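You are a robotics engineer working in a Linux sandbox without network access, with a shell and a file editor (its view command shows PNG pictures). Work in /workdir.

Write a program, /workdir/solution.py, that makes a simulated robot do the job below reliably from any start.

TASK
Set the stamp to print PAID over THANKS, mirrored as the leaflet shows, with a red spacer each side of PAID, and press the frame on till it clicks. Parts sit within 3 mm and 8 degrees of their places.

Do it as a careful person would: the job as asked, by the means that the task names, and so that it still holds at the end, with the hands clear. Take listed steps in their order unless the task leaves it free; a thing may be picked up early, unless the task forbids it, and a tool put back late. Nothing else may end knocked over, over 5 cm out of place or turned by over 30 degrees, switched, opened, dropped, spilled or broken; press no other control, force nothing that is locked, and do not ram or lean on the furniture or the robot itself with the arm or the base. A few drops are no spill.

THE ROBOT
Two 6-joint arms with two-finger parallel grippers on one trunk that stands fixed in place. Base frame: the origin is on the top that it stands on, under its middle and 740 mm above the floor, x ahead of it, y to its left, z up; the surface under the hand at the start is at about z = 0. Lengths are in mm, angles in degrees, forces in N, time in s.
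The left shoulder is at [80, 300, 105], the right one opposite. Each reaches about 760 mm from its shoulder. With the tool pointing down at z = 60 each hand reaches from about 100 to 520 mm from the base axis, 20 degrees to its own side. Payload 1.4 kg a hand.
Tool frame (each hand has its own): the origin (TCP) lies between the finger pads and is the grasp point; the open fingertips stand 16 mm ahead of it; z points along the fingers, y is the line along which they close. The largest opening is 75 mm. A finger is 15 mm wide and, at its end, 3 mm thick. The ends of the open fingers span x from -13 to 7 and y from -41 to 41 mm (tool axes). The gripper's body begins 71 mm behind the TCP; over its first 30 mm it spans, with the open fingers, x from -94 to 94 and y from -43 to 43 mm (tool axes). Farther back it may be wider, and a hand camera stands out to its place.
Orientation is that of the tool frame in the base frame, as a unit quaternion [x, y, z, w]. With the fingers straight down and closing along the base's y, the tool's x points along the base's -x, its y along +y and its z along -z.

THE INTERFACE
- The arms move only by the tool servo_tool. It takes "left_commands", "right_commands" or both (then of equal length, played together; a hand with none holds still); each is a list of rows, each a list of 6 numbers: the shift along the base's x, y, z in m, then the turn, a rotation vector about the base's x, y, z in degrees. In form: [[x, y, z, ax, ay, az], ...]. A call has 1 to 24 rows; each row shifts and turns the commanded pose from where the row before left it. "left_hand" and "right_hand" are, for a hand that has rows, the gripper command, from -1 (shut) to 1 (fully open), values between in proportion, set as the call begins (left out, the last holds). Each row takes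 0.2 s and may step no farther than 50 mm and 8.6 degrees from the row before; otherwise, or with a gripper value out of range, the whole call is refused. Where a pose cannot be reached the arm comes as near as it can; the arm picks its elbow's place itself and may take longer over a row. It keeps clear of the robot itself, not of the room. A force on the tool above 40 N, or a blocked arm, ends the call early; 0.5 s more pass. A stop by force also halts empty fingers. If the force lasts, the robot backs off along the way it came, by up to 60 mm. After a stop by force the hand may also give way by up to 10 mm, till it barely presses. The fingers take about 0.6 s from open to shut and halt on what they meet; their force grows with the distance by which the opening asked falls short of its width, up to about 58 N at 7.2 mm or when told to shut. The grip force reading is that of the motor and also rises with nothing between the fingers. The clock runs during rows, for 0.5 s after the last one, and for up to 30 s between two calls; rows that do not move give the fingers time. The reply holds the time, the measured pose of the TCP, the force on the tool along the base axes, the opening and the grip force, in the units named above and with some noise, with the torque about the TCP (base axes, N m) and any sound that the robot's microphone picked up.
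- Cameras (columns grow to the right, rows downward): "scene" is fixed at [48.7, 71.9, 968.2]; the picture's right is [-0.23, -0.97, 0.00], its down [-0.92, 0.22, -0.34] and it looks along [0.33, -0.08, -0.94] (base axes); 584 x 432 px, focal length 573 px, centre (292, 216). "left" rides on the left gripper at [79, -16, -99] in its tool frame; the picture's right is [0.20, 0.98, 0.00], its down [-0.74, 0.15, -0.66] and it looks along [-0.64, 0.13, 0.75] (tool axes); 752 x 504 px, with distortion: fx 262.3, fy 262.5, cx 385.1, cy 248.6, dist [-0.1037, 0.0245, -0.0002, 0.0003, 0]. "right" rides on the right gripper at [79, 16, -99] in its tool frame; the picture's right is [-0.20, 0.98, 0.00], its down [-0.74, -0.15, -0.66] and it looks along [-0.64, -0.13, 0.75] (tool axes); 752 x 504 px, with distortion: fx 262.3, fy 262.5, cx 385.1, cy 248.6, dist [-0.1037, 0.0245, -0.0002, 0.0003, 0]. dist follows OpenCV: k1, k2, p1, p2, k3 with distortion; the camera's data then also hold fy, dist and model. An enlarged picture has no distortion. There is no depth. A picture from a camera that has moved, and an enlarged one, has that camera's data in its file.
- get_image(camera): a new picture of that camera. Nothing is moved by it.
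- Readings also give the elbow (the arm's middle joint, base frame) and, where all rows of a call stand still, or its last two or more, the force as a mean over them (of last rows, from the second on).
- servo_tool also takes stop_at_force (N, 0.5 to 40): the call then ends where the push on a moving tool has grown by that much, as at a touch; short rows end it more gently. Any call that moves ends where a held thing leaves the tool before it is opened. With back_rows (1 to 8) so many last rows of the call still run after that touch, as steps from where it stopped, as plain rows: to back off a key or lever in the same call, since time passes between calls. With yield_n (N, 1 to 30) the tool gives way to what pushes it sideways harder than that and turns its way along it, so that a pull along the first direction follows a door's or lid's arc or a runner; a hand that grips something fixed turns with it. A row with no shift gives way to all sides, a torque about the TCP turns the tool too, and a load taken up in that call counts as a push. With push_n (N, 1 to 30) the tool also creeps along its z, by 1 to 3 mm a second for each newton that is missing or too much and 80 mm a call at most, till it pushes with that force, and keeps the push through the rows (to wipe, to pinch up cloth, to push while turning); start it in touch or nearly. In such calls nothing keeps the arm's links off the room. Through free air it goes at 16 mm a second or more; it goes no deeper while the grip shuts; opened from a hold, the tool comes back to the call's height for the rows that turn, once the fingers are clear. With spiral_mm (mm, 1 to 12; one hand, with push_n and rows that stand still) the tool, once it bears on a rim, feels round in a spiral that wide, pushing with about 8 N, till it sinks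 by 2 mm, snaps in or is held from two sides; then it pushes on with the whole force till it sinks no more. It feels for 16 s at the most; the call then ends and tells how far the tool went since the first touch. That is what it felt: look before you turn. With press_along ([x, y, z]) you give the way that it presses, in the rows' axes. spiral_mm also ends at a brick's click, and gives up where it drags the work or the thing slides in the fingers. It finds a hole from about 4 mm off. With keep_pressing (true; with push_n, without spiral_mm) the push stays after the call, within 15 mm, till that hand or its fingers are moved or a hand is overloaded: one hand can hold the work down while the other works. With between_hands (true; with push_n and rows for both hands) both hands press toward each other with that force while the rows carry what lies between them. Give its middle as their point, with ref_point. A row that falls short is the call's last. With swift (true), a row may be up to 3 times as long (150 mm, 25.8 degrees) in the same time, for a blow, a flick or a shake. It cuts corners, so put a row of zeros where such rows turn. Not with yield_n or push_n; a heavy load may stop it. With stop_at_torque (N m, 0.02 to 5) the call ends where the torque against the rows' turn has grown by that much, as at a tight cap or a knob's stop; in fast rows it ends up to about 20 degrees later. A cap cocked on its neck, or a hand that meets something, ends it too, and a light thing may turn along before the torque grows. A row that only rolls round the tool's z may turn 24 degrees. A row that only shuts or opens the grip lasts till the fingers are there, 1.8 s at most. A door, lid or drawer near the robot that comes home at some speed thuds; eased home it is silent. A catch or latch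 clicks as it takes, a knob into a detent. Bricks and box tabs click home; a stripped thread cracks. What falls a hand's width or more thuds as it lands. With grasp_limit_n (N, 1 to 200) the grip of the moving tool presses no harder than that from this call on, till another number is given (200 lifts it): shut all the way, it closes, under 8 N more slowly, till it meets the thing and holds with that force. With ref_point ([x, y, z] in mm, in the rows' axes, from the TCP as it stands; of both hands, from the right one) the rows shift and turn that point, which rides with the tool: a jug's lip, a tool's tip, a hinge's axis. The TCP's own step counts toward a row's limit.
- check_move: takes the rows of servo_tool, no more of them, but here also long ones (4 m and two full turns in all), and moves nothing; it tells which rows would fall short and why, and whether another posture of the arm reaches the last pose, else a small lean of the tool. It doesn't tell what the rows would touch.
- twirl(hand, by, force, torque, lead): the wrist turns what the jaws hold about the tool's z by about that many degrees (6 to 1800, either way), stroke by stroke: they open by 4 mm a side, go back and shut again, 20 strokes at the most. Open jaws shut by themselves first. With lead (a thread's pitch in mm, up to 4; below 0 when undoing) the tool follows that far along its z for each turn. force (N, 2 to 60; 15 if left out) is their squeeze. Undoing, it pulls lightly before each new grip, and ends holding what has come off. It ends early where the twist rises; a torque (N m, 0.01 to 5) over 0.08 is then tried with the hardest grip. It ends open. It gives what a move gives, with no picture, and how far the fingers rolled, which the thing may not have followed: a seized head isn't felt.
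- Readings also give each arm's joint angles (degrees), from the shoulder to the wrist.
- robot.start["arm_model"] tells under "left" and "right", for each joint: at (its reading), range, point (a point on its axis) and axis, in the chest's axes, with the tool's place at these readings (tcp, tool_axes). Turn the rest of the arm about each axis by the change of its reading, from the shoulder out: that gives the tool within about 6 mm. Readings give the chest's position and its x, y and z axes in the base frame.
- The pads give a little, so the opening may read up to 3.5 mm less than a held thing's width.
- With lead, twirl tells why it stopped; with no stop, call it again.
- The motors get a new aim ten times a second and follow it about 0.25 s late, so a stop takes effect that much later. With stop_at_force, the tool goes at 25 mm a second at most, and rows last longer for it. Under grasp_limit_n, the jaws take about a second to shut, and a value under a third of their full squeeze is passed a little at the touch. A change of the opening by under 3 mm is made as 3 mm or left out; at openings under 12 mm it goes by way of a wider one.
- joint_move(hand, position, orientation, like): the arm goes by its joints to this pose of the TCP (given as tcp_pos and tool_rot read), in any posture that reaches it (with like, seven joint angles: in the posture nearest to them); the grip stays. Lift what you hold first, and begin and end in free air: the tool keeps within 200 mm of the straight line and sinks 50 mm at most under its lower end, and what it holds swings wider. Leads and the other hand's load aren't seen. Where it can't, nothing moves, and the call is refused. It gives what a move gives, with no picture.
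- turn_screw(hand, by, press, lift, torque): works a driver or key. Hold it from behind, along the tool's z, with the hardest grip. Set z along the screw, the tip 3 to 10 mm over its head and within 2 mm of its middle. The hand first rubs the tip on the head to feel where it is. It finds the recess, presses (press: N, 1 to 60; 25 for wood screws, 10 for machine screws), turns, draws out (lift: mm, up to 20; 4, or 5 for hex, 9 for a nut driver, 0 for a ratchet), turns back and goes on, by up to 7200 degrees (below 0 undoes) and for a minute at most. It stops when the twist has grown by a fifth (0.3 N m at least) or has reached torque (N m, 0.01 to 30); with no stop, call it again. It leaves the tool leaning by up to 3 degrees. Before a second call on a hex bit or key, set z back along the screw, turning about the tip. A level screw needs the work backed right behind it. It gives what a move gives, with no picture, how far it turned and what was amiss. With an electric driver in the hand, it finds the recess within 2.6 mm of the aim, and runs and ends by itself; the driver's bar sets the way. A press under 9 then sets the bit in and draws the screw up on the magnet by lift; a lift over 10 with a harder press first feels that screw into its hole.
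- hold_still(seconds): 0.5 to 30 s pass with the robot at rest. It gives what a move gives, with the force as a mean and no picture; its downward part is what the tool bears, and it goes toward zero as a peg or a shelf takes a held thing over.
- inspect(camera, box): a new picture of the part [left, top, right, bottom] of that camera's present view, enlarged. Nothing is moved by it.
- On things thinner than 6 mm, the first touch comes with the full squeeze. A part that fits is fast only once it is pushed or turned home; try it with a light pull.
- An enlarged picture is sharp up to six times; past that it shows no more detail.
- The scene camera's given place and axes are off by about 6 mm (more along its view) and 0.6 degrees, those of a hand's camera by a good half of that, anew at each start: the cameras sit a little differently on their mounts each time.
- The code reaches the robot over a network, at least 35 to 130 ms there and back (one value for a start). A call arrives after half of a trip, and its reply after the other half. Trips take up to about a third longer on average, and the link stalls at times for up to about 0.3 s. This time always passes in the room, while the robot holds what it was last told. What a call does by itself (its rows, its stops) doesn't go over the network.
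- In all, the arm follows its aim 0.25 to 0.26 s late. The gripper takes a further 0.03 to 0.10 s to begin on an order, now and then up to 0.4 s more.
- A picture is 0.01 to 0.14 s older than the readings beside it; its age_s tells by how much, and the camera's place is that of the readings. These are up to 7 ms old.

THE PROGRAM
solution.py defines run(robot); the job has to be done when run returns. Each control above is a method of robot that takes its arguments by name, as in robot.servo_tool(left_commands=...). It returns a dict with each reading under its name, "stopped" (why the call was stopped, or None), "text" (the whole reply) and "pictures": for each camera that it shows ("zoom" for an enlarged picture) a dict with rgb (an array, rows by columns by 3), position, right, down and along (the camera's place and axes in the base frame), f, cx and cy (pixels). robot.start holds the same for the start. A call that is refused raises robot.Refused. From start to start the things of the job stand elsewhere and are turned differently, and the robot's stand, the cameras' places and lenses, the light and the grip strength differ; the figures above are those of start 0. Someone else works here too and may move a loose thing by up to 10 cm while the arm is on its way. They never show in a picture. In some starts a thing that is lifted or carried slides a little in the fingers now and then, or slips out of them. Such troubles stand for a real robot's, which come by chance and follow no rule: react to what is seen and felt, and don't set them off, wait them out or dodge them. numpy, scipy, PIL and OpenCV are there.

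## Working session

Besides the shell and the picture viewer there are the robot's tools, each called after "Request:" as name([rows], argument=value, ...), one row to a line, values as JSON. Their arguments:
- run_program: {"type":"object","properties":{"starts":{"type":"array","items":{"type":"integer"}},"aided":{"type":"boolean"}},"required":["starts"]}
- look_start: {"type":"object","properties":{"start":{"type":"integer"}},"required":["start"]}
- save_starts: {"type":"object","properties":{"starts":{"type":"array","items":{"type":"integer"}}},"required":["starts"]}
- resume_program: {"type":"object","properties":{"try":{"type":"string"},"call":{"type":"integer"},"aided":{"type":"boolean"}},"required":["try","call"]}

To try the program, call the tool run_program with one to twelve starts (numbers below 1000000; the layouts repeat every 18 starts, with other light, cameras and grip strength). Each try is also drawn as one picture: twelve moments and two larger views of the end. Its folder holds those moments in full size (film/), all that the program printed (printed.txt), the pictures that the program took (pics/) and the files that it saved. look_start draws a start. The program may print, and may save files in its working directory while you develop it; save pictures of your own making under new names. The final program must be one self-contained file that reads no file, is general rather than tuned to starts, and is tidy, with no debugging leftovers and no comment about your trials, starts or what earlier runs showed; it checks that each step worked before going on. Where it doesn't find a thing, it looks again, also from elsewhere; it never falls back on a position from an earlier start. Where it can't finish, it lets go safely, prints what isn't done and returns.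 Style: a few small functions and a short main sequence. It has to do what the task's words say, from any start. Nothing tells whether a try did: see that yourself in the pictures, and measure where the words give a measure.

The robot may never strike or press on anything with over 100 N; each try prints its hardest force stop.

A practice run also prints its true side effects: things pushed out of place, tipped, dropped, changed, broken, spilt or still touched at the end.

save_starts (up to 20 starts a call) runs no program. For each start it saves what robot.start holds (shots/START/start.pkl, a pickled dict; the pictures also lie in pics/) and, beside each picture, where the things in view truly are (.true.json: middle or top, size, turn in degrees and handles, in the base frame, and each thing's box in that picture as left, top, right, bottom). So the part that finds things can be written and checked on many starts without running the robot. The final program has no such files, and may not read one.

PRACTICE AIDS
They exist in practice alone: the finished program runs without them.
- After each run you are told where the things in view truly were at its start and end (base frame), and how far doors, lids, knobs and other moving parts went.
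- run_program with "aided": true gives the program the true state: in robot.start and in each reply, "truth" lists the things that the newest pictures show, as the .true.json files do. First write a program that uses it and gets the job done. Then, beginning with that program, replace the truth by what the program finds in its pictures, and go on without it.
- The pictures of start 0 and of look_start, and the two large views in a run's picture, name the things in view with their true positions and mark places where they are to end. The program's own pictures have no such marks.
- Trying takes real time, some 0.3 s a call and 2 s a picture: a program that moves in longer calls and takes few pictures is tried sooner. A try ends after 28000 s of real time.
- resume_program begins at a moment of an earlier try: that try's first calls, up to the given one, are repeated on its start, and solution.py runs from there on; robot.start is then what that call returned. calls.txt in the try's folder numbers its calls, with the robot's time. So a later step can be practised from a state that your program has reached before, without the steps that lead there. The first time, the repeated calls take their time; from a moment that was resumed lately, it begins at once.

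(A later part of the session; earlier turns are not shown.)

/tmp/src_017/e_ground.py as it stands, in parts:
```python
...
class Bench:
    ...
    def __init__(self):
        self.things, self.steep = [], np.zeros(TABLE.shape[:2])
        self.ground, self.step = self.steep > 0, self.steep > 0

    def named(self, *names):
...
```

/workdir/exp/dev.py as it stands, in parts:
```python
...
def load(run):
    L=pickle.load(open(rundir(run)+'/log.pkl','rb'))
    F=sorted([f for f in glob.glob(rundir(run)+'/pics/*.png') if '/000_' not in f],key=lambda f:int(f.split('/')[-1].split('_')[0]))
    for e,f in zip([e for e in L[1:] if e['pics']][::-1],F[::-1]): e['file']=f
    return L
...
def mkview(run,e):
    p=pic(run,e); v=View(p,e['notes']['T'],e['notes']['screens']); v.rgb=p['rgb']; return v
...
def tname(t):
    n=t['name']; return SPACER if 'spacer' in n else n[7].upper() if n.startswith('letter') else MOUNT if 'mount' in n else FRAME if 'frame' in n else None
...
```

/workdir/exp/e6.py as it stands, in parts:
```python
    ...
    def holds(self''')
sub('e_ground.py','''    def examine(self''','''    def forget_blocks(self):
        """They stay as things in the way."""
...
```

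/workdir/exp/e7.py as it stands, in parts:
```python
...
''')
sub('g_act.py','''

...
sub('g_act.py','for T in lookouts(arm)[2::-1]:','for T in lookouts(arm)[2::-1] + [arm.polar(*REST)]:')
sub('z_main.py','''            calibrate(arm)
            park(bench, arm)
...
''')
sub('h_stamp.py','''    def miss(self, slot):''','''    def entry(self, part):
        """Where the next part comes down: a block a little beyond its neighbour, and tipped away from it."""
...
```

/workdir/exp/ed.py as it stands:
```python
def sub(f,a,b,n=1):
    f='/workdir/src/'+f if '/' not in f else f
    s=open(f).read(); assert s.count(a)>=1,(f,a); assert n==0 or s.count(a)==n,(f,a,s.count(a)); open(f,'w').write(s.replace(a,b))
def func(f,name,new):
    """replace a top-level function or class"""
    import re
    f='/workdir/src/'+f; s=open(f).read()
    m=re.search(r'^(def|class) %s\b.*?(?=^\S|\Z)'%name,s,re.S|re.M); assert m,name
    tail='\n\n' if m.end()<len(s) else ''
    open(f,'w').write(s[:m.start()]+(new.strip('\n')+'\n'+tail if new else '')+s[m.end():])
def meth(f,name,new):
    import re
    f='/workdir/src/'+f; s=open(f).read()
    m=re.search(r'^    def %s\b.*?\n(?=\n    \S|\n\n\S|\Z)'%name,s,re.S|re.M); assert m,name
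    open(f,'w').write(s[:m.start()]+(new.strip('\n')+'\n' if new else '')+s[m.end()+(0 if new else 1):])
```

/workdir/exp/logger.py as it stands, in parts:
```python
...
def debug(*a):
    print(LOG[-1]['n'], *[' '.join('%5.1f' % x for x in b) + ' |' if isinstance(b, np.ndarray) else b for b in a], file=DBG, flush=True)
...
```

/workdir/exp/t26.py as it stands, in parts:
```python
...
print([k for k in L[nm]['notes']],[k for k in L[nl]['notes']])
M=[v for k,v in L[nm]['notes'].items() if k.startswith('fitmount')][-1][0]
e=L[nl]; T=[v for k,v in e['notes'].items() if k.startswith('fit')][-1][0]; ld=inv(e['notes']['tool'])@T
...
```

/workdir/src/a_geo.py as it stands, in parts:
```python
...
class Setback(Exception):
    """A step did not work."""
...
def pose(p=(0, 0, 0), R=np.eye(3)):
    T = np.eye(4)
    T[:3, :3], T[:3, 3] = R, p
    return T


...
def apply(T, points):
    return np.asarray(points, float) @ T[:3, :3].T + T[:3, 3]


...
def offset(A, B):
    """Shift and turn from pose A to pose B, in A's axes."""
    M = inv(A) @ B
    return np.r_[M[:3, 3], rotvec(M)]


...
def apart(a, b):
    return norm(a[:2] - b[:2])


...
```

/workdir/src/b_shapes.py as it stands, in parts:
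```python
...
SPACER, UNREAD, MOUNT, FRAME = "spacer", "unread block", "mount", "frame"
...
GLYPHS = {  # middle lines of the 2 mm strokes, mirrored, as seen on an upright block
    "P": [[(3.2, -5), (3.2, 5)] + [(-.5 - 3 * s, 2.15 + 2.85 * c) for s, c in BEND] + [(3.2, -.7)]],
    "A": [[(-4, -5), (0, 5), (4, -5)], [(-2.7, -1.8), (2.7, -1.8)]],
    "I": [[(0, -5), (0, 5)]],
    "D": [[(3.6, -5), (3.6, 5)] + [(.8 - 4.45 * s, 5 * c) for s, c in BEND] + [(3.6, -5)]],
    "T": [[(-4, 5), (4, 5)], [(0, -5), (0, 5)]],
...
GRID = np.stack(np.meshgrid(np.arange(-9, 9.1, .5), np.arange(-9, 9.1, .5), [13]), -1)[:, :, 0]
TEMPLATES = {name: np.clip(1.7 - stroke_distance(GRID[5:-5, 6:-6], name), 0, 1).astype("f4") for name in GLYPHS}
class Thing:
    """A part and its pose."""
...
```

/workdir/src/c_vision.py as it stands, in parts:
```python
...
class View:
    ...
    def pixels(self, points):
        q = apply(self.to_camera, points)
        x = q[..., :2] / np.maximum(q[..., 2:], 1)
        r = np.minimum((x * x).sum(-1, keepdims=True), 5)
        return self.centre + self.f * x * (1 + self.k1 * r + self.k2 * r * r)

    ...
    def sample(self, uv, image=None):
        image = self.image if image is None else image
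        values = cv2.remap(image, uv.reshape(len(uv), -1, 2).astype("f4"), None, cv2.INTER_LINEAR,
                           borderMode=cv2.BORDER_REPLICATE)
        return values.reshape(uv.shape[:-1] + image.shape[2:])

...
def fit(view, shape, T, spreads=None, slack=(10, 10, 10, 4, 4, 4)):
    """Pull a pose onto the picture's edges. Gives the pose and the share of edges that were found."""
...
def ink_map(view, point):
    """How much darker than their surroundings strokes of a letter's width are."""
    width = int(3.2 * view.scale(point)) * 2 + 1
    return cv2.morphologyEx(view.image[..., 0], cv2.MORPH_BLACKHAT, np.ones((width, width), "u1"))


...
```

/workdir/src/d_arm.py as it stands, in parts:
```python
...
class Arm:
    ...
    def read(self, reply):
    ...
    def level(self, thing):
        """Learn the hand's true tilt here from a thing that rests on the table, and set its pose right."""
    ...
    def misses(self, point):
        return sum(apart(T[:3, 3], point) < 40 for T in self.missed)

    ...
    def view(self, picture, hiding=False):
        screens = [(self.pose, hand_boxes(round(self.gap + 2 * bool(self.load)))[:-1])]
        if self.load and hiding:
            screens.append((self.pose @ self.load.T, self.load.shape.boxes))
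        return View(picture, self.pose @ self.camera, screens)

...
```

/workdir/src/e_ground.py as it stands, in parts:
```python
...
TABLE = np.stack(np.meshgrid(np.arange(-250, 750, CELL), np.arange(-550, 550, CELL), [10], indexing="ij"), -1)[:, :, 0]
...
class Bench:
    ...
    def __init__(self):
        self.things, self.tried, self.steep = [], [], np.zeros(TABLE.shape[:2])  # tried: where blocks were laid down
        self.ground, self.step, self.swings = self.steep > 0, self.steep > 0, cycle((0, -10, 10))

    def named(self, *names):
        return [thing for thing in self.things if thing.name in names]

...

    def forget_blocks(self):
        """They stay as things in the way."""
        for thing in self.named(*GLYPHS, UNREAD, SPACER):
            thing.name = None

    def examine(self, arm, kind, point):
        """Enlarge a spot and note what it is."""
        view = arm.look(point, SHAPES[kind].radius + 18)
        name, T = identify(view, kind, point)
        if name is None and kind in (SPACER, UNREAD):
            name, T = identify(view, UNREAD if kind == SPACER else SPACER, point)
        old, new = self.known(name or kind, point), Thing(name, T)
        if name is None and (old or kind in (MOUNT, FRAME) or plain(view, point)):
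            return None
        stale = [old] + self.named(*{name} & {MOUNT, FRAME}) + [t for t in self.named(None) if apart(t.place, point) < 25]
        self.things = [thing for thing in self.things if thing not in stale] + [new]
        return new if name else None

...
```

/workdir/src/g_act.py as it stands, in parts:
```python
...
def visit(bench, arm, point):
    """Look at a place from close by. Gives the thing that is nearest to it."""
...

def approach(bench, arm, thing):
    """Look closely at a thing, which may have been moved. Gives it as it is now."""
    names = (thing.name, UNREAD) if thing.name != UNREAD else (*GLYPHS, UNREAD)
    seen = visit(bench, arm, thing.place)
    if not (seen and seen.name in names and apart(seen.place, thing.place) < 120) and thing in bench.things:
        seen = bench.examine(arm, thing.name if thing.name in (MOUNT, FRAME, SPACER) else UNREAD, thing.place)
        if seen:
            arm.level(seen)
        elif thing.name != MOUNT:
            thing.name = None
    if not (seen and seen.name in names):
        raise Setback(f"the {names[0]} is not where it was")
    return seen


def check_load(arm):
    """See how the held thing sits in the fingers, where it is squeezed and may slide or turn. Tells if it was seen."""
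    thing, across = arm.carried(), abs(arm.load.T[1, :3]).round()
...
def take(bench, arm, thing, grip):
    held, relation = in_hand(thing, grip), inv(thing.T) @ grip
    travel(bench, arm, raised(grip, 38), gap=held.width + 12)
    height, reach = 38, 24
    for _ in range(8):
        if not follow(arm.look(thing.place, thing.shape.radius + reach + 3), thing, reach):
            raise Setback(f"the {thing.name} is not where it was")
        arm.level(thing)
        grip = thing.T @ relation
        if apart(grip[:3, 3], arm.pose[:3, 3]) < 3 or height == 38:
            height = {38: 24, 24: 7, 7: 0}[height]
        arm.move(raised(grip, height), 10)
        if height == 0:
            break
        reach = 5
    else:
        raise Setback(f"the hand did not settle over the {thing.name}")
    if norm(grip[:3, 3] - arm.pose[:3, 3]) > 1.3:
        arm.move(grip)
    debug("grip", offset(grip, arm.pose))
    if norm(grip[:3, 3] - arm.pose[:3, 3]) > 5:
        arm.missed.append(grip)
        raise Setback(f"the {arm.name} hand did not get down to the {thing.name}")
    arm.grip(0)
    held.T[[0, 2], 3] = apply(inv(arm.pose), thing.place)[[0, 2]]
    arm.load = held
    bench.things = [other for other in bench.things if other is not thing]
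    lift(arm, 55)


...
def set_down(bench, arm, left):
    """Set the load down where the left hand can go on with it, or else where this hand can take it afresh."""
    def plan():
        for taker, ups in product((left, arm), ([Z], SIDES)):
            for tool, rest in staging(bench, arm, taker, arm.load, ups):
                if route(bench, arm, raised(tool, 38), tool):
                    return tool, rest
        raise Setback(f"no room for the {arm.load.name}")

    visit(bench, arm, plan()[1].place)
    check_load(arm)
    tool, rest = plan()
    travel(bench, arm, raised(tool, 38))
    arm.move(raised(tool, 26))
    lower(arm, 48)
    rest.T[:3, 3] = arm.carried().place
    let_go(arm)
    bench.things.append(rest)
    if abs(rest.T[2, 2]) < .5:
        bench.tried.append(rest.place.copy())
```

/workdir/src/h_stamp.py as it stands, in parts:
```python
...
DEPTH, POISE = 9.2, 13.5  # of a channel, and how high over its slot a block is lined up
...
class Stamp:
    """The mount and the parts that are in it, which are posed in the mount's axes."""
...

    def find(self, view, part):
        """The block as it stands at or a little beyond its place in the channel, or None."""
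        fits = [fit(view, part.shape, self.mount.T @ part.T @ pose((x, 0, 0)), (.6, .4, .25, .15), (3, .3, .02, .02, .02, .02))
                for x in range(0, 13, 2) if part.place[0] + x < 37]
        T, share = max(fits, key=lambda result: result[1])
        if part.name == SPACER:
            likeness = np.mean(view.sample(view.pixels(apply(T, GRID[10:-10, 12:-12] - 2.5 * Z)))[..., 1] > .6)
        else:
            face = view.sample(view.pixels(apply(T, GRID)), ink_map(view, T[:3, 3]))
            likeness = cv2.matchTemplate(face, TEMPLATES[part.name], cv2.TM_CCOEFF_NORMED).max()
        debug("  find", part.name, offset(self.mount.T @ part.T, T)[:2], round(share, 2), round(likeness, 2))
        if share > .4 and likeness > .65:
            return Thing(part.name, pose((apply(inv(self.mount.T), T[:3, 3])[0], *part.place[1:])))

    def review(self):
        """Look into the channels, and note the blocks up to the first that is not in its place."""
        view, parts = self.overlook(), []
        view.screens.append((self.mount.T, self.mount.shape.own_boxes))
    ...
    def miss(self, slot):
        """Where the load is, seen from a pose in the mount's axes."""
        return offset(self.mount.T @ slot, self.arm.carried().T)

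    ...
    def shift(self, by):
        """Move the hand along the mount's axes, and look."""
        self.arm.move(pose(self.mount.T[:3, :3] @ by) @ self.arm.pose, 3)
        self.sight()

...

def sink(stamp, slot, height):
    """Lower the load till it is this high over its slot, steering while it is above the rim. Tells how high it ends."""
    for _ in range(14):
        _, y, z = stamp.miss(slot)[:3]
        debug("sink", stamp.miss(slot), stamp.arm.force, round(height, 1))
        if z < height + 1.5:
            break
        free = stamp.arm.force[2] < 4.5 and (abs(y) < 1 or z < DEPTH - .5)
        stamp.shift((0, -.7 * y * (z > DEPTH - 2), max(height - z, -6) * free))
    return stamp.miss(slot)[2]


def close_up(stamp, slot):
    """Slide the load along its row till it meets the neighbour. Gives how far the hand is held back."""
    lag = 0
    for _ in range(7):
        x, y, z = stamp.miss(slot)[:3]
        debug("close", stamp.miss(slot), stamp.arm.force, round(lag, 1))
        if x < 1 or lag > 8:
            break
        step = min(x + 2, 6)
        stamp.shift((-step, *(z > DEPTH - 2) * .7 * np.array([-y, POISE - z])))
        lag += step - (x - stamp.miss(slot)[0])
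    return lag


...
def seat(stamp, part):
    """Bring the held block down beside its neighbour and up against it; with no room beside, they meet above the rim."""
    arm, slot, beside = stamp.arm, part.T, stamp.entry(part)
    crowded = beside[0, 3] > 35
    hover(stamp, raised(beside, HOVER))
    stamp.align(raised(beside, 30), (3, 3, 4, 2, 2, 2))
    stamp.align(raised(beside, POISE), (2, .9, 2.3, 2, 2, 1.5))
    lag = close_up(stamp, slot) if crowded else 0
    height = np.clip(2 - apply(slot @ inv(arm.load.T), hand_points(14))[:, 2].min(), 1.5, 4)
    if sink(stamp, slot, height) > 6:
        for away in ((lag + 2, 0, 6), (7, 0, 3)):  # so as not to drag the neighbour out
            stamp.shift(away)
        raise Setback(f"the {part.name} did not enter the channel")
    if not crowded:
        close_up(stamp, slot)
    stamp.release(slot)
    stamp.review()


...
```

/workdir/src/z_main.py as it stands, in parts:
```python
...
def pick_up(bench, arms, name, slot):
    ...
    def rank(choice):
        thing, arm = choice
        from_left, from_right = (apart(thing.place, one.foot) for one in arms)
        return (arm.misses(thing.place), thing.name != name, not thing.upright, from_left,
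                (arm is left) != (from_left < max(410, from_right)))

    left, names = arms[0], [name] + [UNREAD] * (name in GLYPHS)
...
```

```bash
cd /workdir; for s in 56 58; do echo == $s; grep -n -E "take|SETB|find T|find H" runs/025_start$s/dbg.txt | tail -12 | cut -c1-150; done; grep -h "find T" runs/02[345]*/dbg.txt | awk '{print $(NF-1), $NF}' | sort -k2 -n | awk '{printf "%s/%s  ", $1,$2}'
```

```text
== 56
182:830 take left A 272.2 252.8  10.8 | 1.0
183:836 take right unread block 545.5 -269.5   8.2 | -0.0
187:878 take left unread block 155.3  -2.6  12.5 | -0.0
191:921 take left N 269.8 353.7  11.6 | 1.0
214:964 take left A 271.6 253.6  10.9 | 1.0
235:998   find H  10.7   0.1 | 0.51 0.31
236:1004 take right H 363.3 -218.4  19.2 | 1.0
240:1051 take left H 153.1  29.4  14.2 | 1.0
261:1086   find H   0.3   0.1 | 0.9 0.98
262:1086   find T  -0.8   0.0 | 0.4 0.71
263:1092 take right frame 505.7 -165.1  12.7 | 1.0
267:1140 take left frame 151.7  33.6   6.7 | 1.0
== 58
253:1271 take left unread block 293.7 308.3  12.7 | -1.0
257:1310 take left unread block 143.9  67.4   7.9 | -0.03
261:1351 take left unread block 207.2 130.6   8.1 | -0.0
265:1400 take left N 274.3 348.4  11.2 | 1.0
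291:1451 take left A 257.4 183.3  11.2 | 1.0
312:1486   find H  10.7  -0.1 | 0.5 0.25
313:1492 take right H 505.8 -180.3  19.1 | 1.0
317:1536 take left H 182.1  60.0  11.1 | 1.0
341:1577   find H   1.0   0.1 | 0.92 0.96
342:1577   find T  -0.2   0.1 | 0.4 0.71
343:1583 take right frame 485.9 -101.8  12.5 | 1.0
347:1627 take left frame 181.8  61.3   4.8 | 1.0
0.38/0.04  0.34/0.13  0.45/0.16  0.41/0.19  0.48/0.26  0.49/0.26  0.51/0.3  0.4/0.33  0.44/0.33  0.59/0.34  0.63/0.34  0.4/0.35  0.46/0.35  0.48/0.35  0.54/0.37  0.47/0.38  0.57/0.39  0.46/0.4  0.49/0.44  0.61/0.48  0.42/0.54  0.41/0.55  0.42/0.61  0.37/0.62  0.4/0.71  0.4/0.71  0.38/0.74  0.85/0.92  0.87/0.92  0.8/0.93  0.9/0.93  0.9/0.93  0.91/0.93  0.77/0.94  0.86/0.94  0.92/0.94  0.95/0.94  0.7/0.95  0.83/0.95  0.91/0.95  0.91/0.95  0.93/0.95  0.69/0.96  0.82/0.96  0.88/0.96  0.88/0.96  0.88/0.96  0.89/0.96  0.89/0.96  0.89/0.96  0.89/0.96  0.9/0.96  0.91/0.96  0.91/0.96  0.91/0.96  0.93/0.96  0.94/0.96  
```

```bash
cd /workdir/exp && cat > t32.py <<'E'
import glob,re,pickle,numpy as np
from dev import tname
tr=[];fa=[]
for d in sorted(glob.glob('/workdir/runs/02[345]*')):
    L=pickle.load(open(d+'/log.pkl','rb'))
    for l in open(d+'/dbg.txt'):
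        m=re.match(r'(\d+)\s+find (\S+)\s+(\S+)\s+(\S+) \| (\S+) (\S+)',l)
        if not m: continue
        n=int(m[1]); t=L[n].get('truth') or []
        mt=[x for x in t if tname(x)=='mount']
        if not mt: continue
        inn=[x for x in t if tname(x) not in (None,'mount','frame') and np.hypot(*(np.array(x['centre'][:2])-mt[0]['centre'][:2]))<50 and 35<x['centre'][2]<41.5]
        if not 'cur' in globals() or cur!=(d,n): cur=(d,n); k=0
        k+=1
        (tr if k<=len(inn) else fa).append((float(m[6]),float(m[5]),m[2],d[-11:],n))
print(len(tr),len(fa))
print('true, low likeness',sorted(tr)[:25]); print('true, low share',sorted(tr,key=lambda x:x[1])[:25])
print('false, high likeness',sorted(fa)[::-1][:25]); print('false, high share',sorted(fa,key=lambda x:-x[1])[:12])
E
python t32.py
```

```text
2809 508
true, low likeness [(0.0, 0.52, 'P', '023_start27', 529), (0.33, 0.38, 'A', '024_start34', 1287), (0.33, 0.5, 'P', '023_start25', 1089), (0.34, 0.37, 'A', '024_start34', 1166), (0.34, 0.38, 'A', '024_start34', 1205), (0.34, 0.39, 'A', '024_start34', 1432), (0.34, 0.42, 'A', '024_start34', 1339), (0.35, 0.52, 'P', '023_start25', 1500), (0.35, 0.76, 'H', '025_start53', 1411), (0.35, 0.77, 'H', '025_start53', 1489), (0.36, 0.39, 'A', '024_start34', 1471), (0.36, 0.76, 'H', '025_start53', 1563), (0.37, 0.39, 'A', '024_start34', 1084), (0.37, 0.4, 'A', '024_start34', 1044), (0.37, 0.52, 'P', '023_start27', 642), (0.37, 0.75, 'H', '025_start53', 1336), (0.38, 0.4, 'A', '024_start34', 939), (0.39, 0.51, 'P', '023_start25', 1589), (0.4, 0.41, 'A', '023_start22', 1059), (0.41, 0.48, 'P', '023_start25', 1289), (0.43, 0.43, 'P', '023_start20', 864), (0.43, 0.43, 'P', '023_start20', 1027), (0.43, 0.45, 'P', '023_start20', 895), (0.43, 0.5, 'P', '023_start20', 835), (0.43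, 0.54, 'P', '023_start22', 901)]
true, low share [(0.34, 0.37, 'A', '024_start34', 1166), (0.34, 0.38, 'A', '024_start34', 1205), (0.33, 0.38, 'A', '024_start34', 1287), (0.37, 0.39, 'A', '024_start34', 1084), (0.34, 0.39, 'A', '024_start34', 1432), (0.36, 0.39, 'A', '024_start34', 1471), (0.38, 0.4, 'A', '024_start34', 939), (0.37, 0.4, 'A', '024_start34', 1044), (0.44, 0.41, 'P', '023_start20', 882), (0.4, 0.41, 'A', '023_start22', 1059), (0.44, 0.42, 'P', '023_start20', 752), (0.34, 0.42, 'A', '024_start34', 1339), (0.43, 0.43, 'P', '023_start20', 864), (0.43, 0.43, 'P', '023_start20', 1027), (0.47, 0.43, 'A', '023_start22', 1078), (0.93, 0.43, 'A', '023_start22', 1096), (0.93, 0.44, 'A', '023_start22', 901), (0.43, 0.45, 'P', '023_start20', 895), (0.44, 0.45, 'P', '023_start20', 907), (0.5, 0.46, 'A', '023_start22', 1018), (0.75, 0.46, 'A', '024_start34', 830), (0.47, 0.48, 'A', '023_start22', 839), (0.41, 0.48, 'P', '023_start25', 1289), (0.97, 0.48, 'P', '023_start27', 736), (0.52, 0.48, 'A', '023_start35', 1359)]
false, high likeness [(0.74, 0.38, 'T', '024_start38', 1342), (0.71, 0.4, 'T', '025_start58', 1577), (0.71, 0.4, 'T', '025_start56', 1086), (0.65, 0.0, 'spacer', '023_start35', 1310), (0.62, 0.37, 'T', '024_start18', 1222), (0.61, 0.42, 'T', '024_start18', 1233), (0.55, 0.45, 'I', '/023_start8', 346), (0.55, 0.41, 'T', '024_start33', 1205), (0.54, 0.42, 'T', '024_start28', 1518), (0.51, 0.47, 'P', '024_start28', 836), (0.5, 0.53, 'P', '024_start32', 458), (0.49, 0.47, 'P', '024_start18', 455), (0.49, 0.39, 'P', '023_start22', 603), (0.48, 0.61, 'T', '024_start31', 1444), (0.48, 0.53, 'P', '025_start54', 517), (0.48, 0.49, 'P', '025_start51', 649), (0.47, 0.49, 'P', '025_start58', 551), (0.47, 0.44, 'P', '023_start23', 545), (0.46, 0.58, 'P', '025_start54',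 536), (0.45, 0.49, 'P', '025_start56', 427), (0.45, 0.46, 'P', '023_start30', 496), (0.45, 0.38, 'P', '023_start20', 514), (0.44, 0.49, 'T', '025_start57', 1191), (0.44, 0.48, 'P', '023_start25', 691), (0.43, 0.46, 'P', '025_start48', 368)]
false, high share [(0.0, 0.94, 'spacer', '023_start27', 736), (0.0, 0.81, 'spacer', '024_start38', 832), (0.0, 0.8, 'spacer', '024_start33', 744), (0.0, 0.79, 'spacer', '025_start56', 520), (0.0, 0.76, 'spacer', '023_start19', 622), (0.0, 0.75, 'spacer', '023_start19', 594), (0.0, 0.75, 'spacer', '025_start63', 449), (0.0, 0.74, 'spacer', '023_start19', 642), (0.0, 0.73, 'spacer', '023_start19', 565), (0.0, 0.73, 'spacer', '023_start19', 585), (0.0, 0.73, 'spacer', '023_start19', 671), (0.0, 0.73, 'spacer', '024_start31', 850)]
```

```bash
cd /workdir && grep -E "take|SETB|things" runs/025_start50/dbg.txt | tail -32 | cut -c1-200; echo; grep -E "take|SETB|things" runs/025_start61/dbg.txt | tail -36 | cut -c1-260
```

```text
1026 take right unread block 410.9 -253.0   7.2 | -0.05
1071 take left unread block 146.1  91.0  10.6 | -0.1
1109 take left K 263.8 255.3  12.0 | 1.0
1149 take right N 447.5 -193.1  16.9 | 1.0
1191 take left N 212.5 -13.2  23.2 | 1.0
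1240 take right A 375.5 -223.5  18.1 | 1.0
1283 take left A 193.7  85.5  14.0 | 1.0
1327 take right H 339.5 -69.0  18.5 | 1.0
1374 take left H 190.9  84.8  14.5 | 1.0
1417 take left T 131.7 -56.3  15.2 | 1.0
1460 take left T 271.1 249.4  12.2 | 1.0
1509 take right frame 407.0 -72.2  13.3 | 1.0
1550 take right frame 352.2 -52.5  11.6 | 1.0
1592 take right frame 351.7 -54.0  11.5 | 1.0
1631 take right frame 353.3 -53.2  11.4 | 1.0
1673 take right frame 354.4 -50.5  11.6 | 1.0
1713 take right frame 355.6 -50.4  11.7 | 1.0
1754 take right frame 352.8 -51.1  11.7 | 1.0
1793 take right frame 355.6 -49.4  11.8 | 1.0
1832 take right frame 354.2 -51.5  11.4 | 1.0
1871 take right frame 355.8 -50.9  11.6 | 1.0
1911 take right frame 353.6 -52.3  11.5 | 1.0
1953 take right frame 354.5 -49.9  11.6 | 1.0
1992 take right frame 352.9 -52.3  11.7 | 1.0
2030 take right frame 354.7 -50.5  11.8 | 1.0
2069 take right frame 350.2 -53.3  11.5 | 1.0
2108 take right frame 355.3 -51.3  11.7 | 1.0
2148 take right frame 354.3 -50.4  11.6 | 1.0
2186 take right frame 353.7 -51.9  11.6 | 1.0
2226 take right frame 351.9 -51.3  11.8 | 1.0
2268 take right frame 355.5 -49.2  11.8 | 1.0
2306 SETBACK too many steps were needed

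1026 take left A 191.6  92.9  13.2 | 1.0
1031 take left A 190.8  92.6  13.2 | 1.0
1037 take left A 190.8  92.8  13.2 | 1.0
1042 take left A 190.7  92.6  13.2 | 1.0
1047 take left A 190.9  92.6  13.2 | 1.0
1051 take left A 190.9  92.6  13.4 | 1.0
1055 take left A 190.6  92.6  13.5 | 1.0
1061 take left A 190.8  92.4  13.2 | 1.0
1067 take left A 191.0  92.6  13.2 | 1.0
1071 take left A 190.7  92.6  13.3 | 1.0
1076 take left A 190.5  92.6  13.4 | 1.0
1080 take left A 190.7  92.5  13.2 | 1.0
1084 take left A 191.2  92.8  13.3 | 1.0
1091 take left A 190.9  92.8  13.5 | 1.0
1095 take left A 190.8  92.7  13.4 | 1.0
1099 take left A 190.7  92.5  13.4 | 1.0
1105 take left A 191.3  92.8  13.4 | 1.0
1110 take left A 191.3  92.8  13.3 | 1.0
1115 take left A 190.9  92.5  13.7 | 1.0
1119 take left A 190.6  92.3  13.5 | 1.0
1123 take left A 190.8  92.3  13.3 | 1.0
1127 take left A 190.9  92.5  13.4 | 1.0
1131 take left A 191.2  92.8  13.4 | 1.0
1136 take left A 191.5  92.9  13.1 | 1.0
1140 take left A 191.4  92.5  13.0 | 1.0
1144 take left A 190.9  92.5  13.3 | 1.0
1150 take left A 191.1  92.7  13.3 | 1.0
1155 take left A 191.1  92.6  13.2 | 1.0
1160 take left A 190.9  92.5  13.3 | 1.0
1165 take left A 191.0  92.4  13.3 | 1.0
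1170 take left A 190.8  92.1  13.3 | 1.0
1175 take left A 190.8  92.3  13.4 | 1.0
1180 take left A 190.9  92.6  13.0 | 1.0
1186 take left A 190.8  92.7  13.2 | 1.0
1192 take left A 190.8  92.9  13.3 | 1.0
1192 SETBACK too many steps were needed
```

```bash
cd /workdir && grep -E "take|SETB|things" runs/025_start61/dbg.txt | head -30 | cut -c1-300 | tail -14; grep -E "take|SETB|things|find H|find T" runs/025_start53/dbg.txt | tail -22 | cut -c1-260; cd exp; python - <<'E'
exec(open('t32.py').read().split("print(len(tr)")[0])
t=np.array([x[:2] for x in tr if x[3][:3] in('024','025','/02') and '34' not in x[3]]); print(np.percentile(t,[0,.2,.5,1,2,5,50],axis=0).T)
print(sorted(x for x in tr if .65<x[0]<.88)[:20])
E
python ghosts.py 025 ghost 2>&1 | tail -30 | cut -c1-200
```

```text
682 take right P 475.8 -262.8  23.2 | 1.0
727 take left P 162.9 -105.7  14.7 | 1.0
773 take right spacer 416.3 -126.1  17.8 | 1.0
820 take left spacer 185.5 -105.1  11.2 | 1.0
880 take right S 271.9 -194.2  19.9 | 1.0
927 take left S 210.9 -27.0  16.8 | 1.0
970 take right unread block 346.4 -295.8   7.4 | -0.0
1011 take left A 190.7  92.2  13.3 | 1.0
1016 take left A 191.4  92.8  13.2 | 1.0
1021 take left A 191.6  92.8  13.2 | 1.0
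1026 take left A 191.6  92.9  13.2 | 1.0
1031 take left A 190.8  92.6  13.2 | 1.0
1037 take left A 190.8  92.8  13.2 | 1.0
1042 take left A 190.7  92.6  13.2 | 1.0
1204 take right T  47.8 -119.2  12.9 | 1.0
1216 SETBACK the right hand did not get down to the T
1227   find H   2.7  -0.0 | 0.83 0.92
1227   find T   1.5  -0.1 | 0.48 0.35
1233 take right T  47.6 -120.6  13.9 | 1.0
1274 take left T 194.7  10.3  16.8 | 1.0
1336   find H   8.0  -0.1 | 0.75 0.37
1404 things L[364, -234, 20] E[305, -184, 20] frame[511, -230, 11] mount[345, 41, 37]
1404 SETBACK no H is in sight
1411   find H   7.9  -0.1 | 0.76 0.35
1482 things frame[511, -230, 11] L[368, -241, 23] E[316, -196, 26] mount[349, 44, 35]
1482 SETBACK no H is in sight
1489   find H   7.9  -0.0 | 0.77 0.35
1556 things L[362, -237, 19] frame[515, -228, 11] E[317, -179, 23] mount[354, 47, 37]
1556 SETBACK no H is in sight
1563   find H   7.9  -0.1 | 0.76 0.36
1631 things L[365, -234, 20] E[305, -184, 20] frame[511, -229, 11] mount[345, 42, 37]
1631 SETBACK no H is in sight
1638   find H   0.8   0.0 | 0.75 0.94
1638   find T   0.5  -0.2 | 0.8 0.93
1644 take right frame 513.0 -229.1  10.3 | 1.0
1686 take left frame 194.6  11.9   9.5 | 1.0
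[[0.35 0.71 0.91 0.91 0.93 0.94 0.97]
 [0.6  0.63 0.65 0.68 0.69 0.72 0.88]]
[(0.71, 0.66, 'P', '023_start35', 1310), (0.74, 0.62, 'spacer', '023_start30', 853), (0.75, 0.46, 'A', '024_start34', 830), (0.87, 0.68, 'P', '023_start35', 1263)]
025:48 [106, 0]; Traceback (most recent call last):
  File "/workdir/exp/ghosts.py", line 14, in <module>
    if cnt[1]<=int(sys.argv[3]):
                   ~~~~~~~~^^^
IndexError: list index out of range
```

```bash
cd /workdir/exp && cat > t33.py <<'E'
from dev import *
for d in sorted(glob.glob(f'/workdir/runs/{sys.argv[1]}*')):
    L=pickle.load(open(d+'/log.pkl','rb')); out=[]; last=None; mv=[]
    for e in L:
        if e['kind']=='servo_tool' and 'push_n' not in e['args']:
            h='left' if 'left_commands' in e['args'] else 'right'; f=norm(e[h+'_ft_force'])
            if f>9: out.append((e['n'],h[0],round(f),round(e[h+'_tcp_pos'][2])))
        for t in e.get('truth') or []:
            if 'board' in t['name']:
                c=np.array(t['centre'])
                if last is not None and norm(c-last)>1.5: mv.append((e['n'],(c-last)[:2]))
                last=c
    print(d[-7:],out[:14],mv)
E
python t33.py 025; grep -c SETBACK ../runs/025*/dbg.txt; grep -h SETBACK ../runs/025*/dbg.txt | cut -d' ' -f3- | sed -E 's/ the ([A-Z]|spacer|unread block|frame)( |$)/ X /; s/^the ([A-Z]|spacer|unread block|frame) /X /' | sort | uniq -c | sort -rn
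```

```text
start48 [(550, 'l', 9, 59), (552, 'l', 9, 59), (614, 'l', 11, 50)] [(458, array([ 85., -20.])), (459, array([-85.,  20.])), (459, array([ 85., -20.])), (460, array([-85.,  20.])), (460, array([ 85., -20.])), (461, array([-85.,  20.])), (461, array([ 85., -20.])), (462, array([-85.,  20.])), (462, array([ 85., -20.])), (463, array([-85.,  20.])), (463, array([ 85., -20.])), (464, array([-85.,  20.])), (464, array([ 85., -20.])), (465, array([-85.,  20.])), (465, array([ 85., -20.])), (466, array([-85.,  20.])), (466, array([ 85., -20.])), (467, array([-85.,  20.])), (467, array([ 85., -20.])), (468, array([-85.,  20.])), (468, array([ 85., -20.])), (469, array([-85.,  20.])), (469, array([ 85., -20.])), (470, array([-85.,  20.])), (470, array([ 85., -20.])), (471, array([-85.,  20.])), (471, array([ 85., -20.])), (472, array([-85.,  20.])), (472, array([ 85., -20.])), (473, array([-85.,  20.])), (473, array([ 85., -20.])), (474, array([-85.,  20.])), (474, array([ 85., -20.])), (475, array([-85.,  20.])), (475, array([ 85., -20.])), (476, array([-85.,  20.])), (476, array([ 85., -20.])), (477, array([-85.,  20.])), (722, array([ 85., -19.])), (723, array([-85.,  19.])), (723, array([ 85., -19.])), (724, array([-85.,  19.])), (724, array([ 85., -19.])), (725, array([-85.,  19.])), (725, array([ 85., -19.])), (726, array([-85.,  19.])), (726, array([ 85., -19.])), (727, array([-85.,  19.])), (727, array([ 85., -19.])), (728, array([-85.,  19.])), (728, array([ 85., -19.])), (729, array([-85.,  19.])), (729, array([ 85., -19.])), (730, array([-85.,  19.])), (730, array([ 85., -19.])), (731, array([-85.,  19.])), (949, array([ 85., -19.])), (950, array([-85.,  19.])), (950, array([ 85., -19.])), (951, array([-85.,  19.])), (951, array([ 85., -19.])), (952, array([-85.,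  19.])), (952, array([ 85., -19.])), (953, array([-85.,  19.])), (953, array([ 85., -19.])), (954, array([-85.,  19.])), (954, array([ 85., -19.])), (955, array([-85.,  19.])), (955, array([ 85., -19.])), (956, array([-85.,  19.])), (956, array([ 85., -19.])), (957, array([-85.,  19.])), (957, array([ 85., -19.])), (958, array([-85.,  19.])), (958, array([ 85., -19.])), (959, array([-85.,  19.])), (959, array([ 85., -19.])), (960, array([-85.,  19.])), (960, array([ 85., -19.])), (961, array([-85.,  19.])), (961, array([ 85., -19.])), (962, array([-85.,  19.])), (1180, array([ 85., -19.])), (1181, array([-85.,  19.])), (1181, array([ 85., -19.])), (1182, array([-85.,  19.])), (1182, array([ 85., -19.])), (1183, array([-85.,  19.])), (1183, array([ 85., -19.])), (1184, array([-85.,  19.])), (1184, array([ 85., -19.])), (1185, array([-85.,  19.])), (1185, array([ 85., -19.])), (1186, array([-85.,  19.])), (1186, array([ 85., -19.])), (1187, array([-85.,  19.])), (1187, array([ 85., -19.])), (1188, array([-85.,  19.])), (1188, array([ 85., -19.])), (1189, array([-85.,  19.])), (1189, array([ 85., -19.])), (1190, array([-85.,  19.])), (1190, array([ 85., -19.])), (1191, array([-85.,  19.])), (1191, array([ 85., -19.])), (1192, array([-85.,  19.])), (1192, array([ 85., -19.])), (1193, array([-85.,  19.]))]
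start50 [] [(1986, array([ 0., -2.]))]
start51 [] []
start52 [(381, 'r', 9, 17)] [(686, array([-2.,  1.]))]
start53 [] [(614, array([ 0., -3.]))]
start54 [] []
start56 [] []
start57 [] []
start58 [] [(1309, array([ 0., -4.]))]
start59 [] [(448, array([ 2., -1.])), (689, array([-5.,  2.]))]
start61 [] []
start63 [] []
../runs/025_start48/dbg.txt:1
../runs/025_start50/dbg.txt:3
../runs/025_start51/dbg.txt:3
../runs/025_start52/dbg.txt:4
../runs/025_start53/dbg.txt:7
../runs/025_start54/dbg.txt:3
../runs/025_start56/dbg.txt:0
../runs/025_start57/dbg.txt:1
../runs/025_start58/dbg.txt:4
../runs/025_start59/dbg.txt:1
../runs/025_start61/dbg.txt:4
../runs/025_start63/dbg.txt:0
     15 X is not where it was
      4 no H is in sight
      4 X is not in the fingers
      3 the right hand did not get down to X 
      2 too many steps were needed
      1 the left hand has no grip on X 
      1 the left hand did not get down to X 
      1 X did not enter the channel
```

```bash
cd /workdir && grep -B22 -A8 "did not enter" runs/025*/dbg.txt -h | cut -c1-120; grep -l "did not enter" runs/025*/dbg.txt; grep -E "^(54[0-9]|55[0-9]|60[0-9]|61[0-9]) " runs/025_start48/dbg.txt | grep -v find | cut -c1-120; grep -B1 "did not get down" runs/025*/dbg.txt | cut -c1-120;  grep "not where" runs/025*/dbg.txt | cut -c1-120
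```

```text
524 load spacer   3.2   0.4  19.3 |  -0.9   0.6   0.2   0.0  -0.1  -0.0 | 0.91 14.1 
527 align   1.0   0.2   0.9  -0.7  -0.1  -0.0 |  -0.1   0.6   0.5 |
529 align   1.0  -0.0   0.4  -0.0  -0.1  -0.2 |  -0.1  -0.3   0.8 |
529 close   6.3  -0.0  13.8  -0.0   2.4  -0.2 |  -0.1  -0.3   0.8 | 0
531 close   1.4  -2.5   9.0  -0.3   3.1  -0.3 |   1.1  -1.5   1.1 | 1.1
533 close   1.4  -2.4  10.7   1.5   3.5  -0.5 |   0.1  -2.0  -0.1 | 4.6
535 close   1.3  -1.8  12.3   0.6   3.2  -0.2 |  -0.4  -2.3  -0.6 | 7.9
537 close   1.3  -1.2  13.7   0.5   3.0  -0.3 |  -0.2  -3.7  -0.4 | 11.2
537 sink   1.3  -1.2  13.7   0.5   3.0  -0.3 |  -0.2  -3.7  -0.4 | 1.5
539 sink   1.3  -1.0  13.5   0.6   2.9  -0.3 |  -0.1  -4.4   0.5 | 1.5
541 sink   1.5  -1.2  13.8   1.4   2.9  -0.3 |   0.6  -3.1   0.4 | 1.5
543 sink   1.5  -1.3  14.1   2.1   2.7  -0.6 |  -0.4  -1.4   0.2 | 1.5
545 sink   1.7  -0.6  14.1   2.5   2.8  -0.5 |   0.2  -1.2  -0.1 | 1.5
547 sink   1.3   0.0  11.2   1.9   3.1  -0.8 |  -0.5  -3.0   0.8 | 1.5
549 sink   1.1   2.6   7.8   0.1   1.3  -0.2 |  -0.2  -1.7   3.0 | 1.5
551 sink   0.8   2.8   7.8   0.2   1.0  -0.3 |  -0.1  -3.9   8.2 | 1.5
553 sink   0.8   2.8   7.8   0.5   1.2  -0.5 |   1.6  -4.8   7.7 | 1.5
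555 sink   0.7   2.7   7.8   0.6   1.3  -0.7 |   0.6  -3.4   6.6 | 1.5
557 sink   0.7   2.7   7.6   0.9   1.5  -0.8 |   1.4  -2.5   6.0 | 1.5
559 sink   0.7   2.6   7.6   1.5   1.4  -0.9 |   1.8  -4.2   6.2 | 1.5
561 sink   0.6   2.5   7.6   1.8   1.4  -0.9 |   1.3  -3.5   5.6 | 1.5
563 sink   0.6   2.3   7.5   2.1   1.5  -1.0 |   0.5  -2.6   6.6 | 1.5
569 SETBACK the spacer did not enter the channel
577   find spacer   0.3   0.0 | 0.89 1.0
577   find D   0.3  -0.1 | 0.93 0.98
577   find I   0.5  -0.0 | 0.91 0.99
577   find A   0.6  -0.1 | 0.9 0.98
577   find P   0.7  -0.2 | 0.91 0.94
577   find spacer  -1.3   0.7 | 0.45 0.0
578 load spacer   3.2   0.4  19.3 |   0.0  -0.1   0.0   0.0   0.1  -0.0 | 0.92 14.1 
582 load spacer   3.3   0.4  19.1 |  -0.8   0.3   0.2   0.0  -0.1  -0.0 | 0.92 14.1 
runs/025_start48/dbg.txt
541 sink   1.5  -1.2  13.8   1.4   2.9  -0.3 |   0.6  -3.1   0.4 | 1.5
543 sink   1.5  -1.3  14.1   2.1   2.7  -0.6 |  -0.4  -1.4   0.2 | 1.5
545 sink   1.7  -0.6  14.1   2.5   2.8  -0.5 |   0.2  -1.2  -0.1 | 1.5
547 sink   1.3   0.0  11.2   1.9   3.1  -0.8 |  -0.5  -3.0   0.8 | 1.5
549 sink   1.1   2.6   7.8   0.1   1.3  -0.2 |  -0.2  -1.7   3.0 | 1.5
551 sink   0.8   2.8   7.8   0.2   1.0  -0.3 |  -0.1  -3.9   8.2 | 1.5
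553 sink   0.8   2.8   7.8   0.5   1.2  -0.5 |   1.6  -4.8   7.7 | 1.5
555 sink   0.7   2.7   7.8   0.6   1.3  -0.7 |   0.6  -3.4   6.6 | 1.5
557 sink   0.7   2.7   7.6   0.9   1.5  -0.8 |   1.4  -2.5   6.0 | 1.5
559 sink   0.7   2.6   7.6   1.5   1.4  -0.9 |   1.8  -4.2   6.2 | 1.5
601 sink   1.4  -0.7  11.5   1.0   3.7  -0.1 |  -0.3  -2.3  -0.1 | 1.5
603 sink   1.3   0.1  10.2   0.6   2.3   0.1 |   0.1  -1.0   1.0 | 1.5
605 sink   1.1   1.5   6.8   0.3   1.5   0.2 |  -0.5  -1.2   1.8 | 1.5
607 sink   0.9   1.3   6.6   0.1   1.4   0.2 |  -1.2  -3.5   7.9 | 1.5
609 sink   0.8   1.2   6.5   0.1   1.5   0.2 |   0.0  -3.6   4.0 | 1.5
611 sink   0.7   0.9   6.3   0.3   1.6   0.0 |  -0.7  -3.6   6.5 | 1.5
613 sink   0.8   0.6   3.2   0.2   1.3   0.0 |  -0.6  -1.4   2.0 | 1.5
615 sink   0.8   0.8  -1.1  -0.2   1.4   0.0 |  -1.5  -3.9  10.5 | 1.5
runs/025_start50/dbg.txt-313 grip   2.5  -1.0  -8.3  -0.1   0.4   0.1 |
runs/025_start50/dbg.txt:313 SETBACK the right hand did not get down to the I
--
runs/025_start51/dbg.txt-956 grip  -0.7  -1.7   5.6   0.3  -0.1   0.1 |
runs/025_start51/dbg.txt:956 SETBACK the right hand did not get down to the N
--
runs/025_start52/dbg.txt-432 grip   6.3   0.1  -5.7   0.1   0.5   0.1 |
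runs/025_start52/dbg.txt:432 SETBACK the left hand did not get down to the unread block
--
runs/025_start53/dbg.txt-1216 grip   3.5   1.6  -6.1   0.3   0.3  -0.0 |
runs/025_start53/dbg.txt:1216 SETBACK the right hand did not get down to the T
runs/025_start50/dbg.txt:470 SETBACK the unread block is not where it was
runs/025_start51/dbg.txt:192 SETBACK the D is not where it was
runs/025_start51/dbg.txt:660 SETBACK the P is not where it was
runs/025_start52/dbg.txt:772 SETBACK the A is not where it was
runs/025_start52/dbg.txt:1100 SETBACK the K is not where it was
runs/025_start53/dbg.txt:166 SETBACK the spacer is not where it was
runs/025_start54/dbg.txt:190 SETBACK the spacer is not where it was
runs/025_start54/dbg.txt:527 SETBACK the unread block is not where it was
runs/025_start57/dbg.txt:243 SETBACK the D is not where it was
runs/025_start58/dbg.txt:375 SETBACK the A is not where it was
runs/025_start58/dbg.txt:756 SETBACK the S is not where it was
runs/025_start59/dbg.txt:1107 SETBACK the T is not where it was
runs/025_start61/dbg.txt:207 SETBACK the P is not where it was
runs/025_start61/dbg.txt:358 SETBACK the P is not where it was
runs/025_start61/dbg.txt:577 SETBACK the A is not where it was
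```

```bash
cd /workdir/exp && cat > e8.py <<'E'
from ed import *
meth('h_stamp.py','find','''
    def find(self, view, part):
        """The block as it stands at or a little beyond its place in the channel, or None."""
        def score(result):
            T, share = result
            if part.name == SPACER:
                return share + np.mean(view.sample(view.pixels(apply(T, GRID[10:-10, 12:-12] - 2.5 * Z)))[..., 1] > .6)
            face = view.sample(view.pixels(apply(T, GRID)), ink)
            return share + cv2.matchTemplate(face, TEMPLATES[part.name], cv2.TM_CCOEFF_NORMED).max()

        place, ink = self.mount.T @ part.T, ink_map(view, self.mount.place)
        best = max((fit(view, part.shape, place @ pose((x, 0, 0)), (.6, .4, .25, .15), (3, .3, .02, .02, .02, .02))
                    for x in range(0, 13, 2) if part.place[0] + x < 37), key=score)
        debug("  find", part.name, offset(place, best[0])[:2], round(best[1], 2), round(score(best) - best[1], 2))
        if score(best) > 1.33:
            return Thing(part.name, part.T @ pose((offset(place, best[0])[0], 0, 0)))
''')
func('g_act.py','approach','''
def approach(bench, arm, thing):
    """Look closely at a thing, which may have been moved. Gives it as it is now."""
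    names = (thing.name, UNREAD) if thing.name != UNREAD else (*GLYPHS, UNREAD)
    seen = visit(bench, arm, thing.place)
    if seen and seen.name in names and apart(seen.place, thing.place) < 40:
        bench.remove(thing)
    if thing in bench.things:
        seen = bench.examine(arm, thing.name if thing.name in (MOUNT, FRAME, SPACER) else UNREAD, thing.place)
        if seen:
            arm.level(seen)
        elif thing.name != MOUNT:
            thing.name = None
    if not (seen and seen.name in names):
        raise Setback(f"the {thing.name or 'part'} is not where it was")
    return seen
''')
sub('g_act.py',"""f"the {thing.name or 'part'} is not where it was\"""",'f"the {name} is not where it was"')
sub('g_act.py',"    names = (thing.name, UNREAD) if thing.name != UNREAD else (*GLYPHS, UNREAD)\n    seen = visit(bench, arm, thing.place)\n",
 "    name, seen = thing.name, visit(bench, arm, thing.place)\n    names = (name, UNREAD) if name != UNREAD else (*GLYPHS, UNREAD)\n")
sub('g_act.py',"thing.name if thing.name in (MOUNT, FRAME, SPACER) else UNREAD, thing.place)","name if name in (MOUNT, FRAME, SPACER) else UNREAD, thing.place)")
sub('g_act.py',"elif thing.name != MOUNT:","elif name != MOUNT:")
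sub('g_act.py',"    bench.things = [other for other in bench.things if other is not thing]\n","    bench.remove(thing)\n")
sub('e_ground.py','''    def forget_blocks(self):''','''    def remove(self, *things):
        self.things = [thing for thing in self.things if thing not in things]

    def forget_blocks(self):''')
sub('e_ground.py','''        stale = [old] + self.named(*{name} & {MOUNT, FRAME}) + [t for t in self.named(None) if apart(t.place, point) < 25]
        self.things = [thing for thing in self.things if thing not in stale] + [new]
''','''        self.remove(old, *self.named(*{name} & {MOUNT, FRAME}), *(t for t in self.named(None) if apart(t.place, point) < 25))
        self.things.append(new)
''')
sub('e_ground.py','''        self.things, self.tried, self.steep = [], [], np.zeros(TABLE.shape[:2])  # tried: where blocks were laid down
''','''        self.things, self.steep = [], np.zeros(TABLE.shape[:2])
        self.staged, self.tried = np.zeros(3), []  # where a part was last set down, and where blocks were laid flat
''')
sub('g_act.py','''    if abs(rest.T[2, 2]) < .5:
        bench.tried.append(rest.place.copy())
''','''    bench.staged = rest.place.copy()
    if abs(rest.T[2, 2]) < .5:
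        bench.tried.append(bench.staged)
''')
sub('z_main.py','''        return (arm.misses(thing.place), thing.name != name, not thing.upright, from_left,
                (arm is left) != (from_left < max(410, from_right)))
''','''        for_left = from_left < max(410, from_right) or apart(thing.place, bench.staged) < 40
        return arm.misses(thing.place), thing.name != name, not thing.upright, from_left, (arm is left) != for_left
''')
func('h_stamp.py','sink','''
def sink(stamp, slot, height):
    """Lower the load till it is this high over its slot, steering while it is above the rim. Tells how high it ends."""
    for _ in range(14):
        _, y, z = stamp.miss(slot)[:3]
        debug("sink", stamp.miss(slot), stamp.arm.force, round(height, 1))
        if z < height + 1.5:
            break
        y *= z > DEPTH - 2
        if abs(y) < (1 if z > DEPTH - .5 else 1.7):
            stamp.shift((0, -.7 * y, max(height - z, -6) * (stamp.arm.force[2] < 4.5)))
        else:
            stamp.shift((0, -.7 * y, .7 * max(DEPTH + 2 - z, 0)))
    return stamp.miss(slot)[2]
''')
sub('h_stamp.py','def close_up(stamp, slot):','def close_up(stamp, slot, near):')
sub('h_stamp.py','if x < 1 or lag > 8:','if x < near or lag > 8:')
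sub('h_stamp.py','step = min(x + 2, 6)','step = min(x + 3 - near, 6)')
sub('h_stamp.py','lag = close_up(stamp, slot) if','lag = close_up(stamp, slot, 2) if')
sub('h_stamp.py','        close_up(stamp, slot)\n','        close_up(stamp, slot, 1)\n')
E
python e8.py; cd ..; grep -h -E "^[0-9]+ close" runs/025*/dbg.txt | awk '$5>9.5' | awk '{print $3,$4,$5,$NF}' | awk '{printf "%s,%s,%s,%s  ",$1,$2,$3,$4} END{print ""}' | cut -c1-2500
```

```text
6.3,-0.0,13.8,0  1.4,-2.4,10.7,4.6  1.3,-1.8,12.3,7.9  1.3,-1.2,13.7,11.2  5.9,-0.3,12.2,0  1.3,-1.3,10.7,1.4  1.4,-1.3,12.2,4.8  1.3,-1.4,12.6,8.1  5.7,0.4,14.7,0  2.1,-1.9,12.3,2.4  0.9,-1.4,13.0,5.2  8.4,0.1,13.6,0  3.2,0.1,11.8,0.7  1.9,-0.2,12.4,4.6  1.7,-0.2,12.2,8.3  4.6,-0.1,12.3,0  1.3,-0.0,11.6,2.7  1.1,-0.1,11.8,5.8  0.9,-0.1,12.8,8.8  9.7,0.7,14.0,0  2.4,1.4,11.2,3.8  2.1,1.3,11.8,7.8  1.1,1.0,14.9,11.0  9.5,0.7,13.1,0  3.4,0.8,10.2,-0.0  0.6,0.7,12.5,2.6  6.4,-0.2,15.0,0  1.4,0.7,10.0,1.0  0.4,0.3,10.7,3.4  6.0,-0.0,12.3,0  3.3,1.8,9.7,3.3  0.5,0.9,12.2,5.8  6.2,-0.2,14.7,0  1.4,1.0,10.7,4.9  1.0,0.6,13.7,7.9  6.4,-0.4,12.5,0  1.4,2.0,12.0,5.7  1.1,1.7,13.8,8.8  4.6,0.3,13.2,0  2.0,0.2,10.1,3.4  1.5,-0.1,12.9,6.9  1.0,-0.1,14.1,9.9  5.9,0.2,14.6,0  4.7,0.8,11.8,0  2.1,-0.5,10.6,3.4  0.8,0.0,11.7,6.2  6.4,-0.5,14.9,0  1.3,0.3,9.7,0.9  1.0,0.1,12.1,4.0  0.4,-0.0,14.5,6.4  6.6,0.7,13.2,0  2.4,-0.6,15.6,1.8  1.9,-0.8,15.4,5.6  1.6,-0.8,15.5,9.3  6.0,0.1,13.7,0  0.9,-1.3,14.1,0.9  5.4,0.5,14.3,0  1.4,-0.5,11.6,2.0  1.3,-0.6,12.7,5.4  1.3,-0.6,13.4,8.7  5.8,-0.2,13.8,0  1.1,-0.2,11.8,1.3  0.7,-0.1,12.5,4.0  5.1,-0.0,13.5,0  1.8,-1.2,11.6,2.7  1.7,-1.2,12.4,6.4  1.4,-1.2,13.6,9.9  6.3,-0.8,14.0,0  1.9,1.7,12.0,1.6  0.9,1.5,11.8,4.4  4.9,0.0,14.4,0  1.9,0.8,12.4,3.0  1.2,0.3,12.1,6.1  0.9,0.6,12.7,9.0  
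```

```bash
cd /workdir/exp && python - <<'E'
from ed import *
sub('h_stamp.py','close_up(stamp, slot, 2)','close_up(stamp, slot, 1.8)')
sub('h_stamp.py','''        place, ink = self.mount.T @ part.T, ink_map(view, self.mount.place)
''','''        place = self.mount.T @ part.T
        ink = ink_map(view, place[:3, 3])
''')
E
cat > t34.py <<'E'
from dev import *
import re
lo=[];hi=[]; S=[]
def debug(*a): S.append(a[-1]+a[-2])
import dev; dev.debug=debug
for d in sorted(glob.glob('/workdir/runs/025*'))[int(sys.argv[1])::2]:
    run=d.split('/')[-1].replace('_start',':'); L=load(run)
    for n in sorted({int(l.split()[0]) for l in open(d+'/dbg.txt') if ' find ' in l}):
        e=L[n]; t=e['truth']; mt=[x for x in t if tname(x)=='mount'][0]
        k=len([x for x in t if tname(x) not in (None,'mount','frame') and np.hypot(*(np.array(x['centre'][:2])-mt['centre'][:2]))<50 and 35<x['centre'][2]<41.5])
        if k<9 and n%3: continue
        v=mkview(run,e); s=Stamp(None,None); s.mount.T=[x for kk,x in e['notes'].items() if kk.startswith('fitmount')][-1][0]; s.overlook=lambda: v
        S.clear(); s.review()
        if len(s.parts)!=k: print(run,n,k,len(s.parts),np.array(S))
        lo+=S[:k]; hi+=S[k:k+1]
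print(np.sort(lo)[:8],np.sort(hi)[-8:],len(lo),len(hi))
E
python t34.py 0 > /tmp/a.txt 2>&1 & python t34.py 1 > /tmp/b.txt 2>&1; wait; cat /tmp/a.txt /tmp/b.txt
```

```text
[1.61 1.62 1.62 1.63 1.63 1.63 1.64 1.64] [0.8  0.81 0.83 0.86 0.88 0.9  1.11 1.11] 330 38
[1.57 1.65 1.66 1.67 1.68 1.7  1.7  1.7 ] [0.75 0.75 0.78 0.81 0.85 0.91 0.93 0.96] 346 41
```

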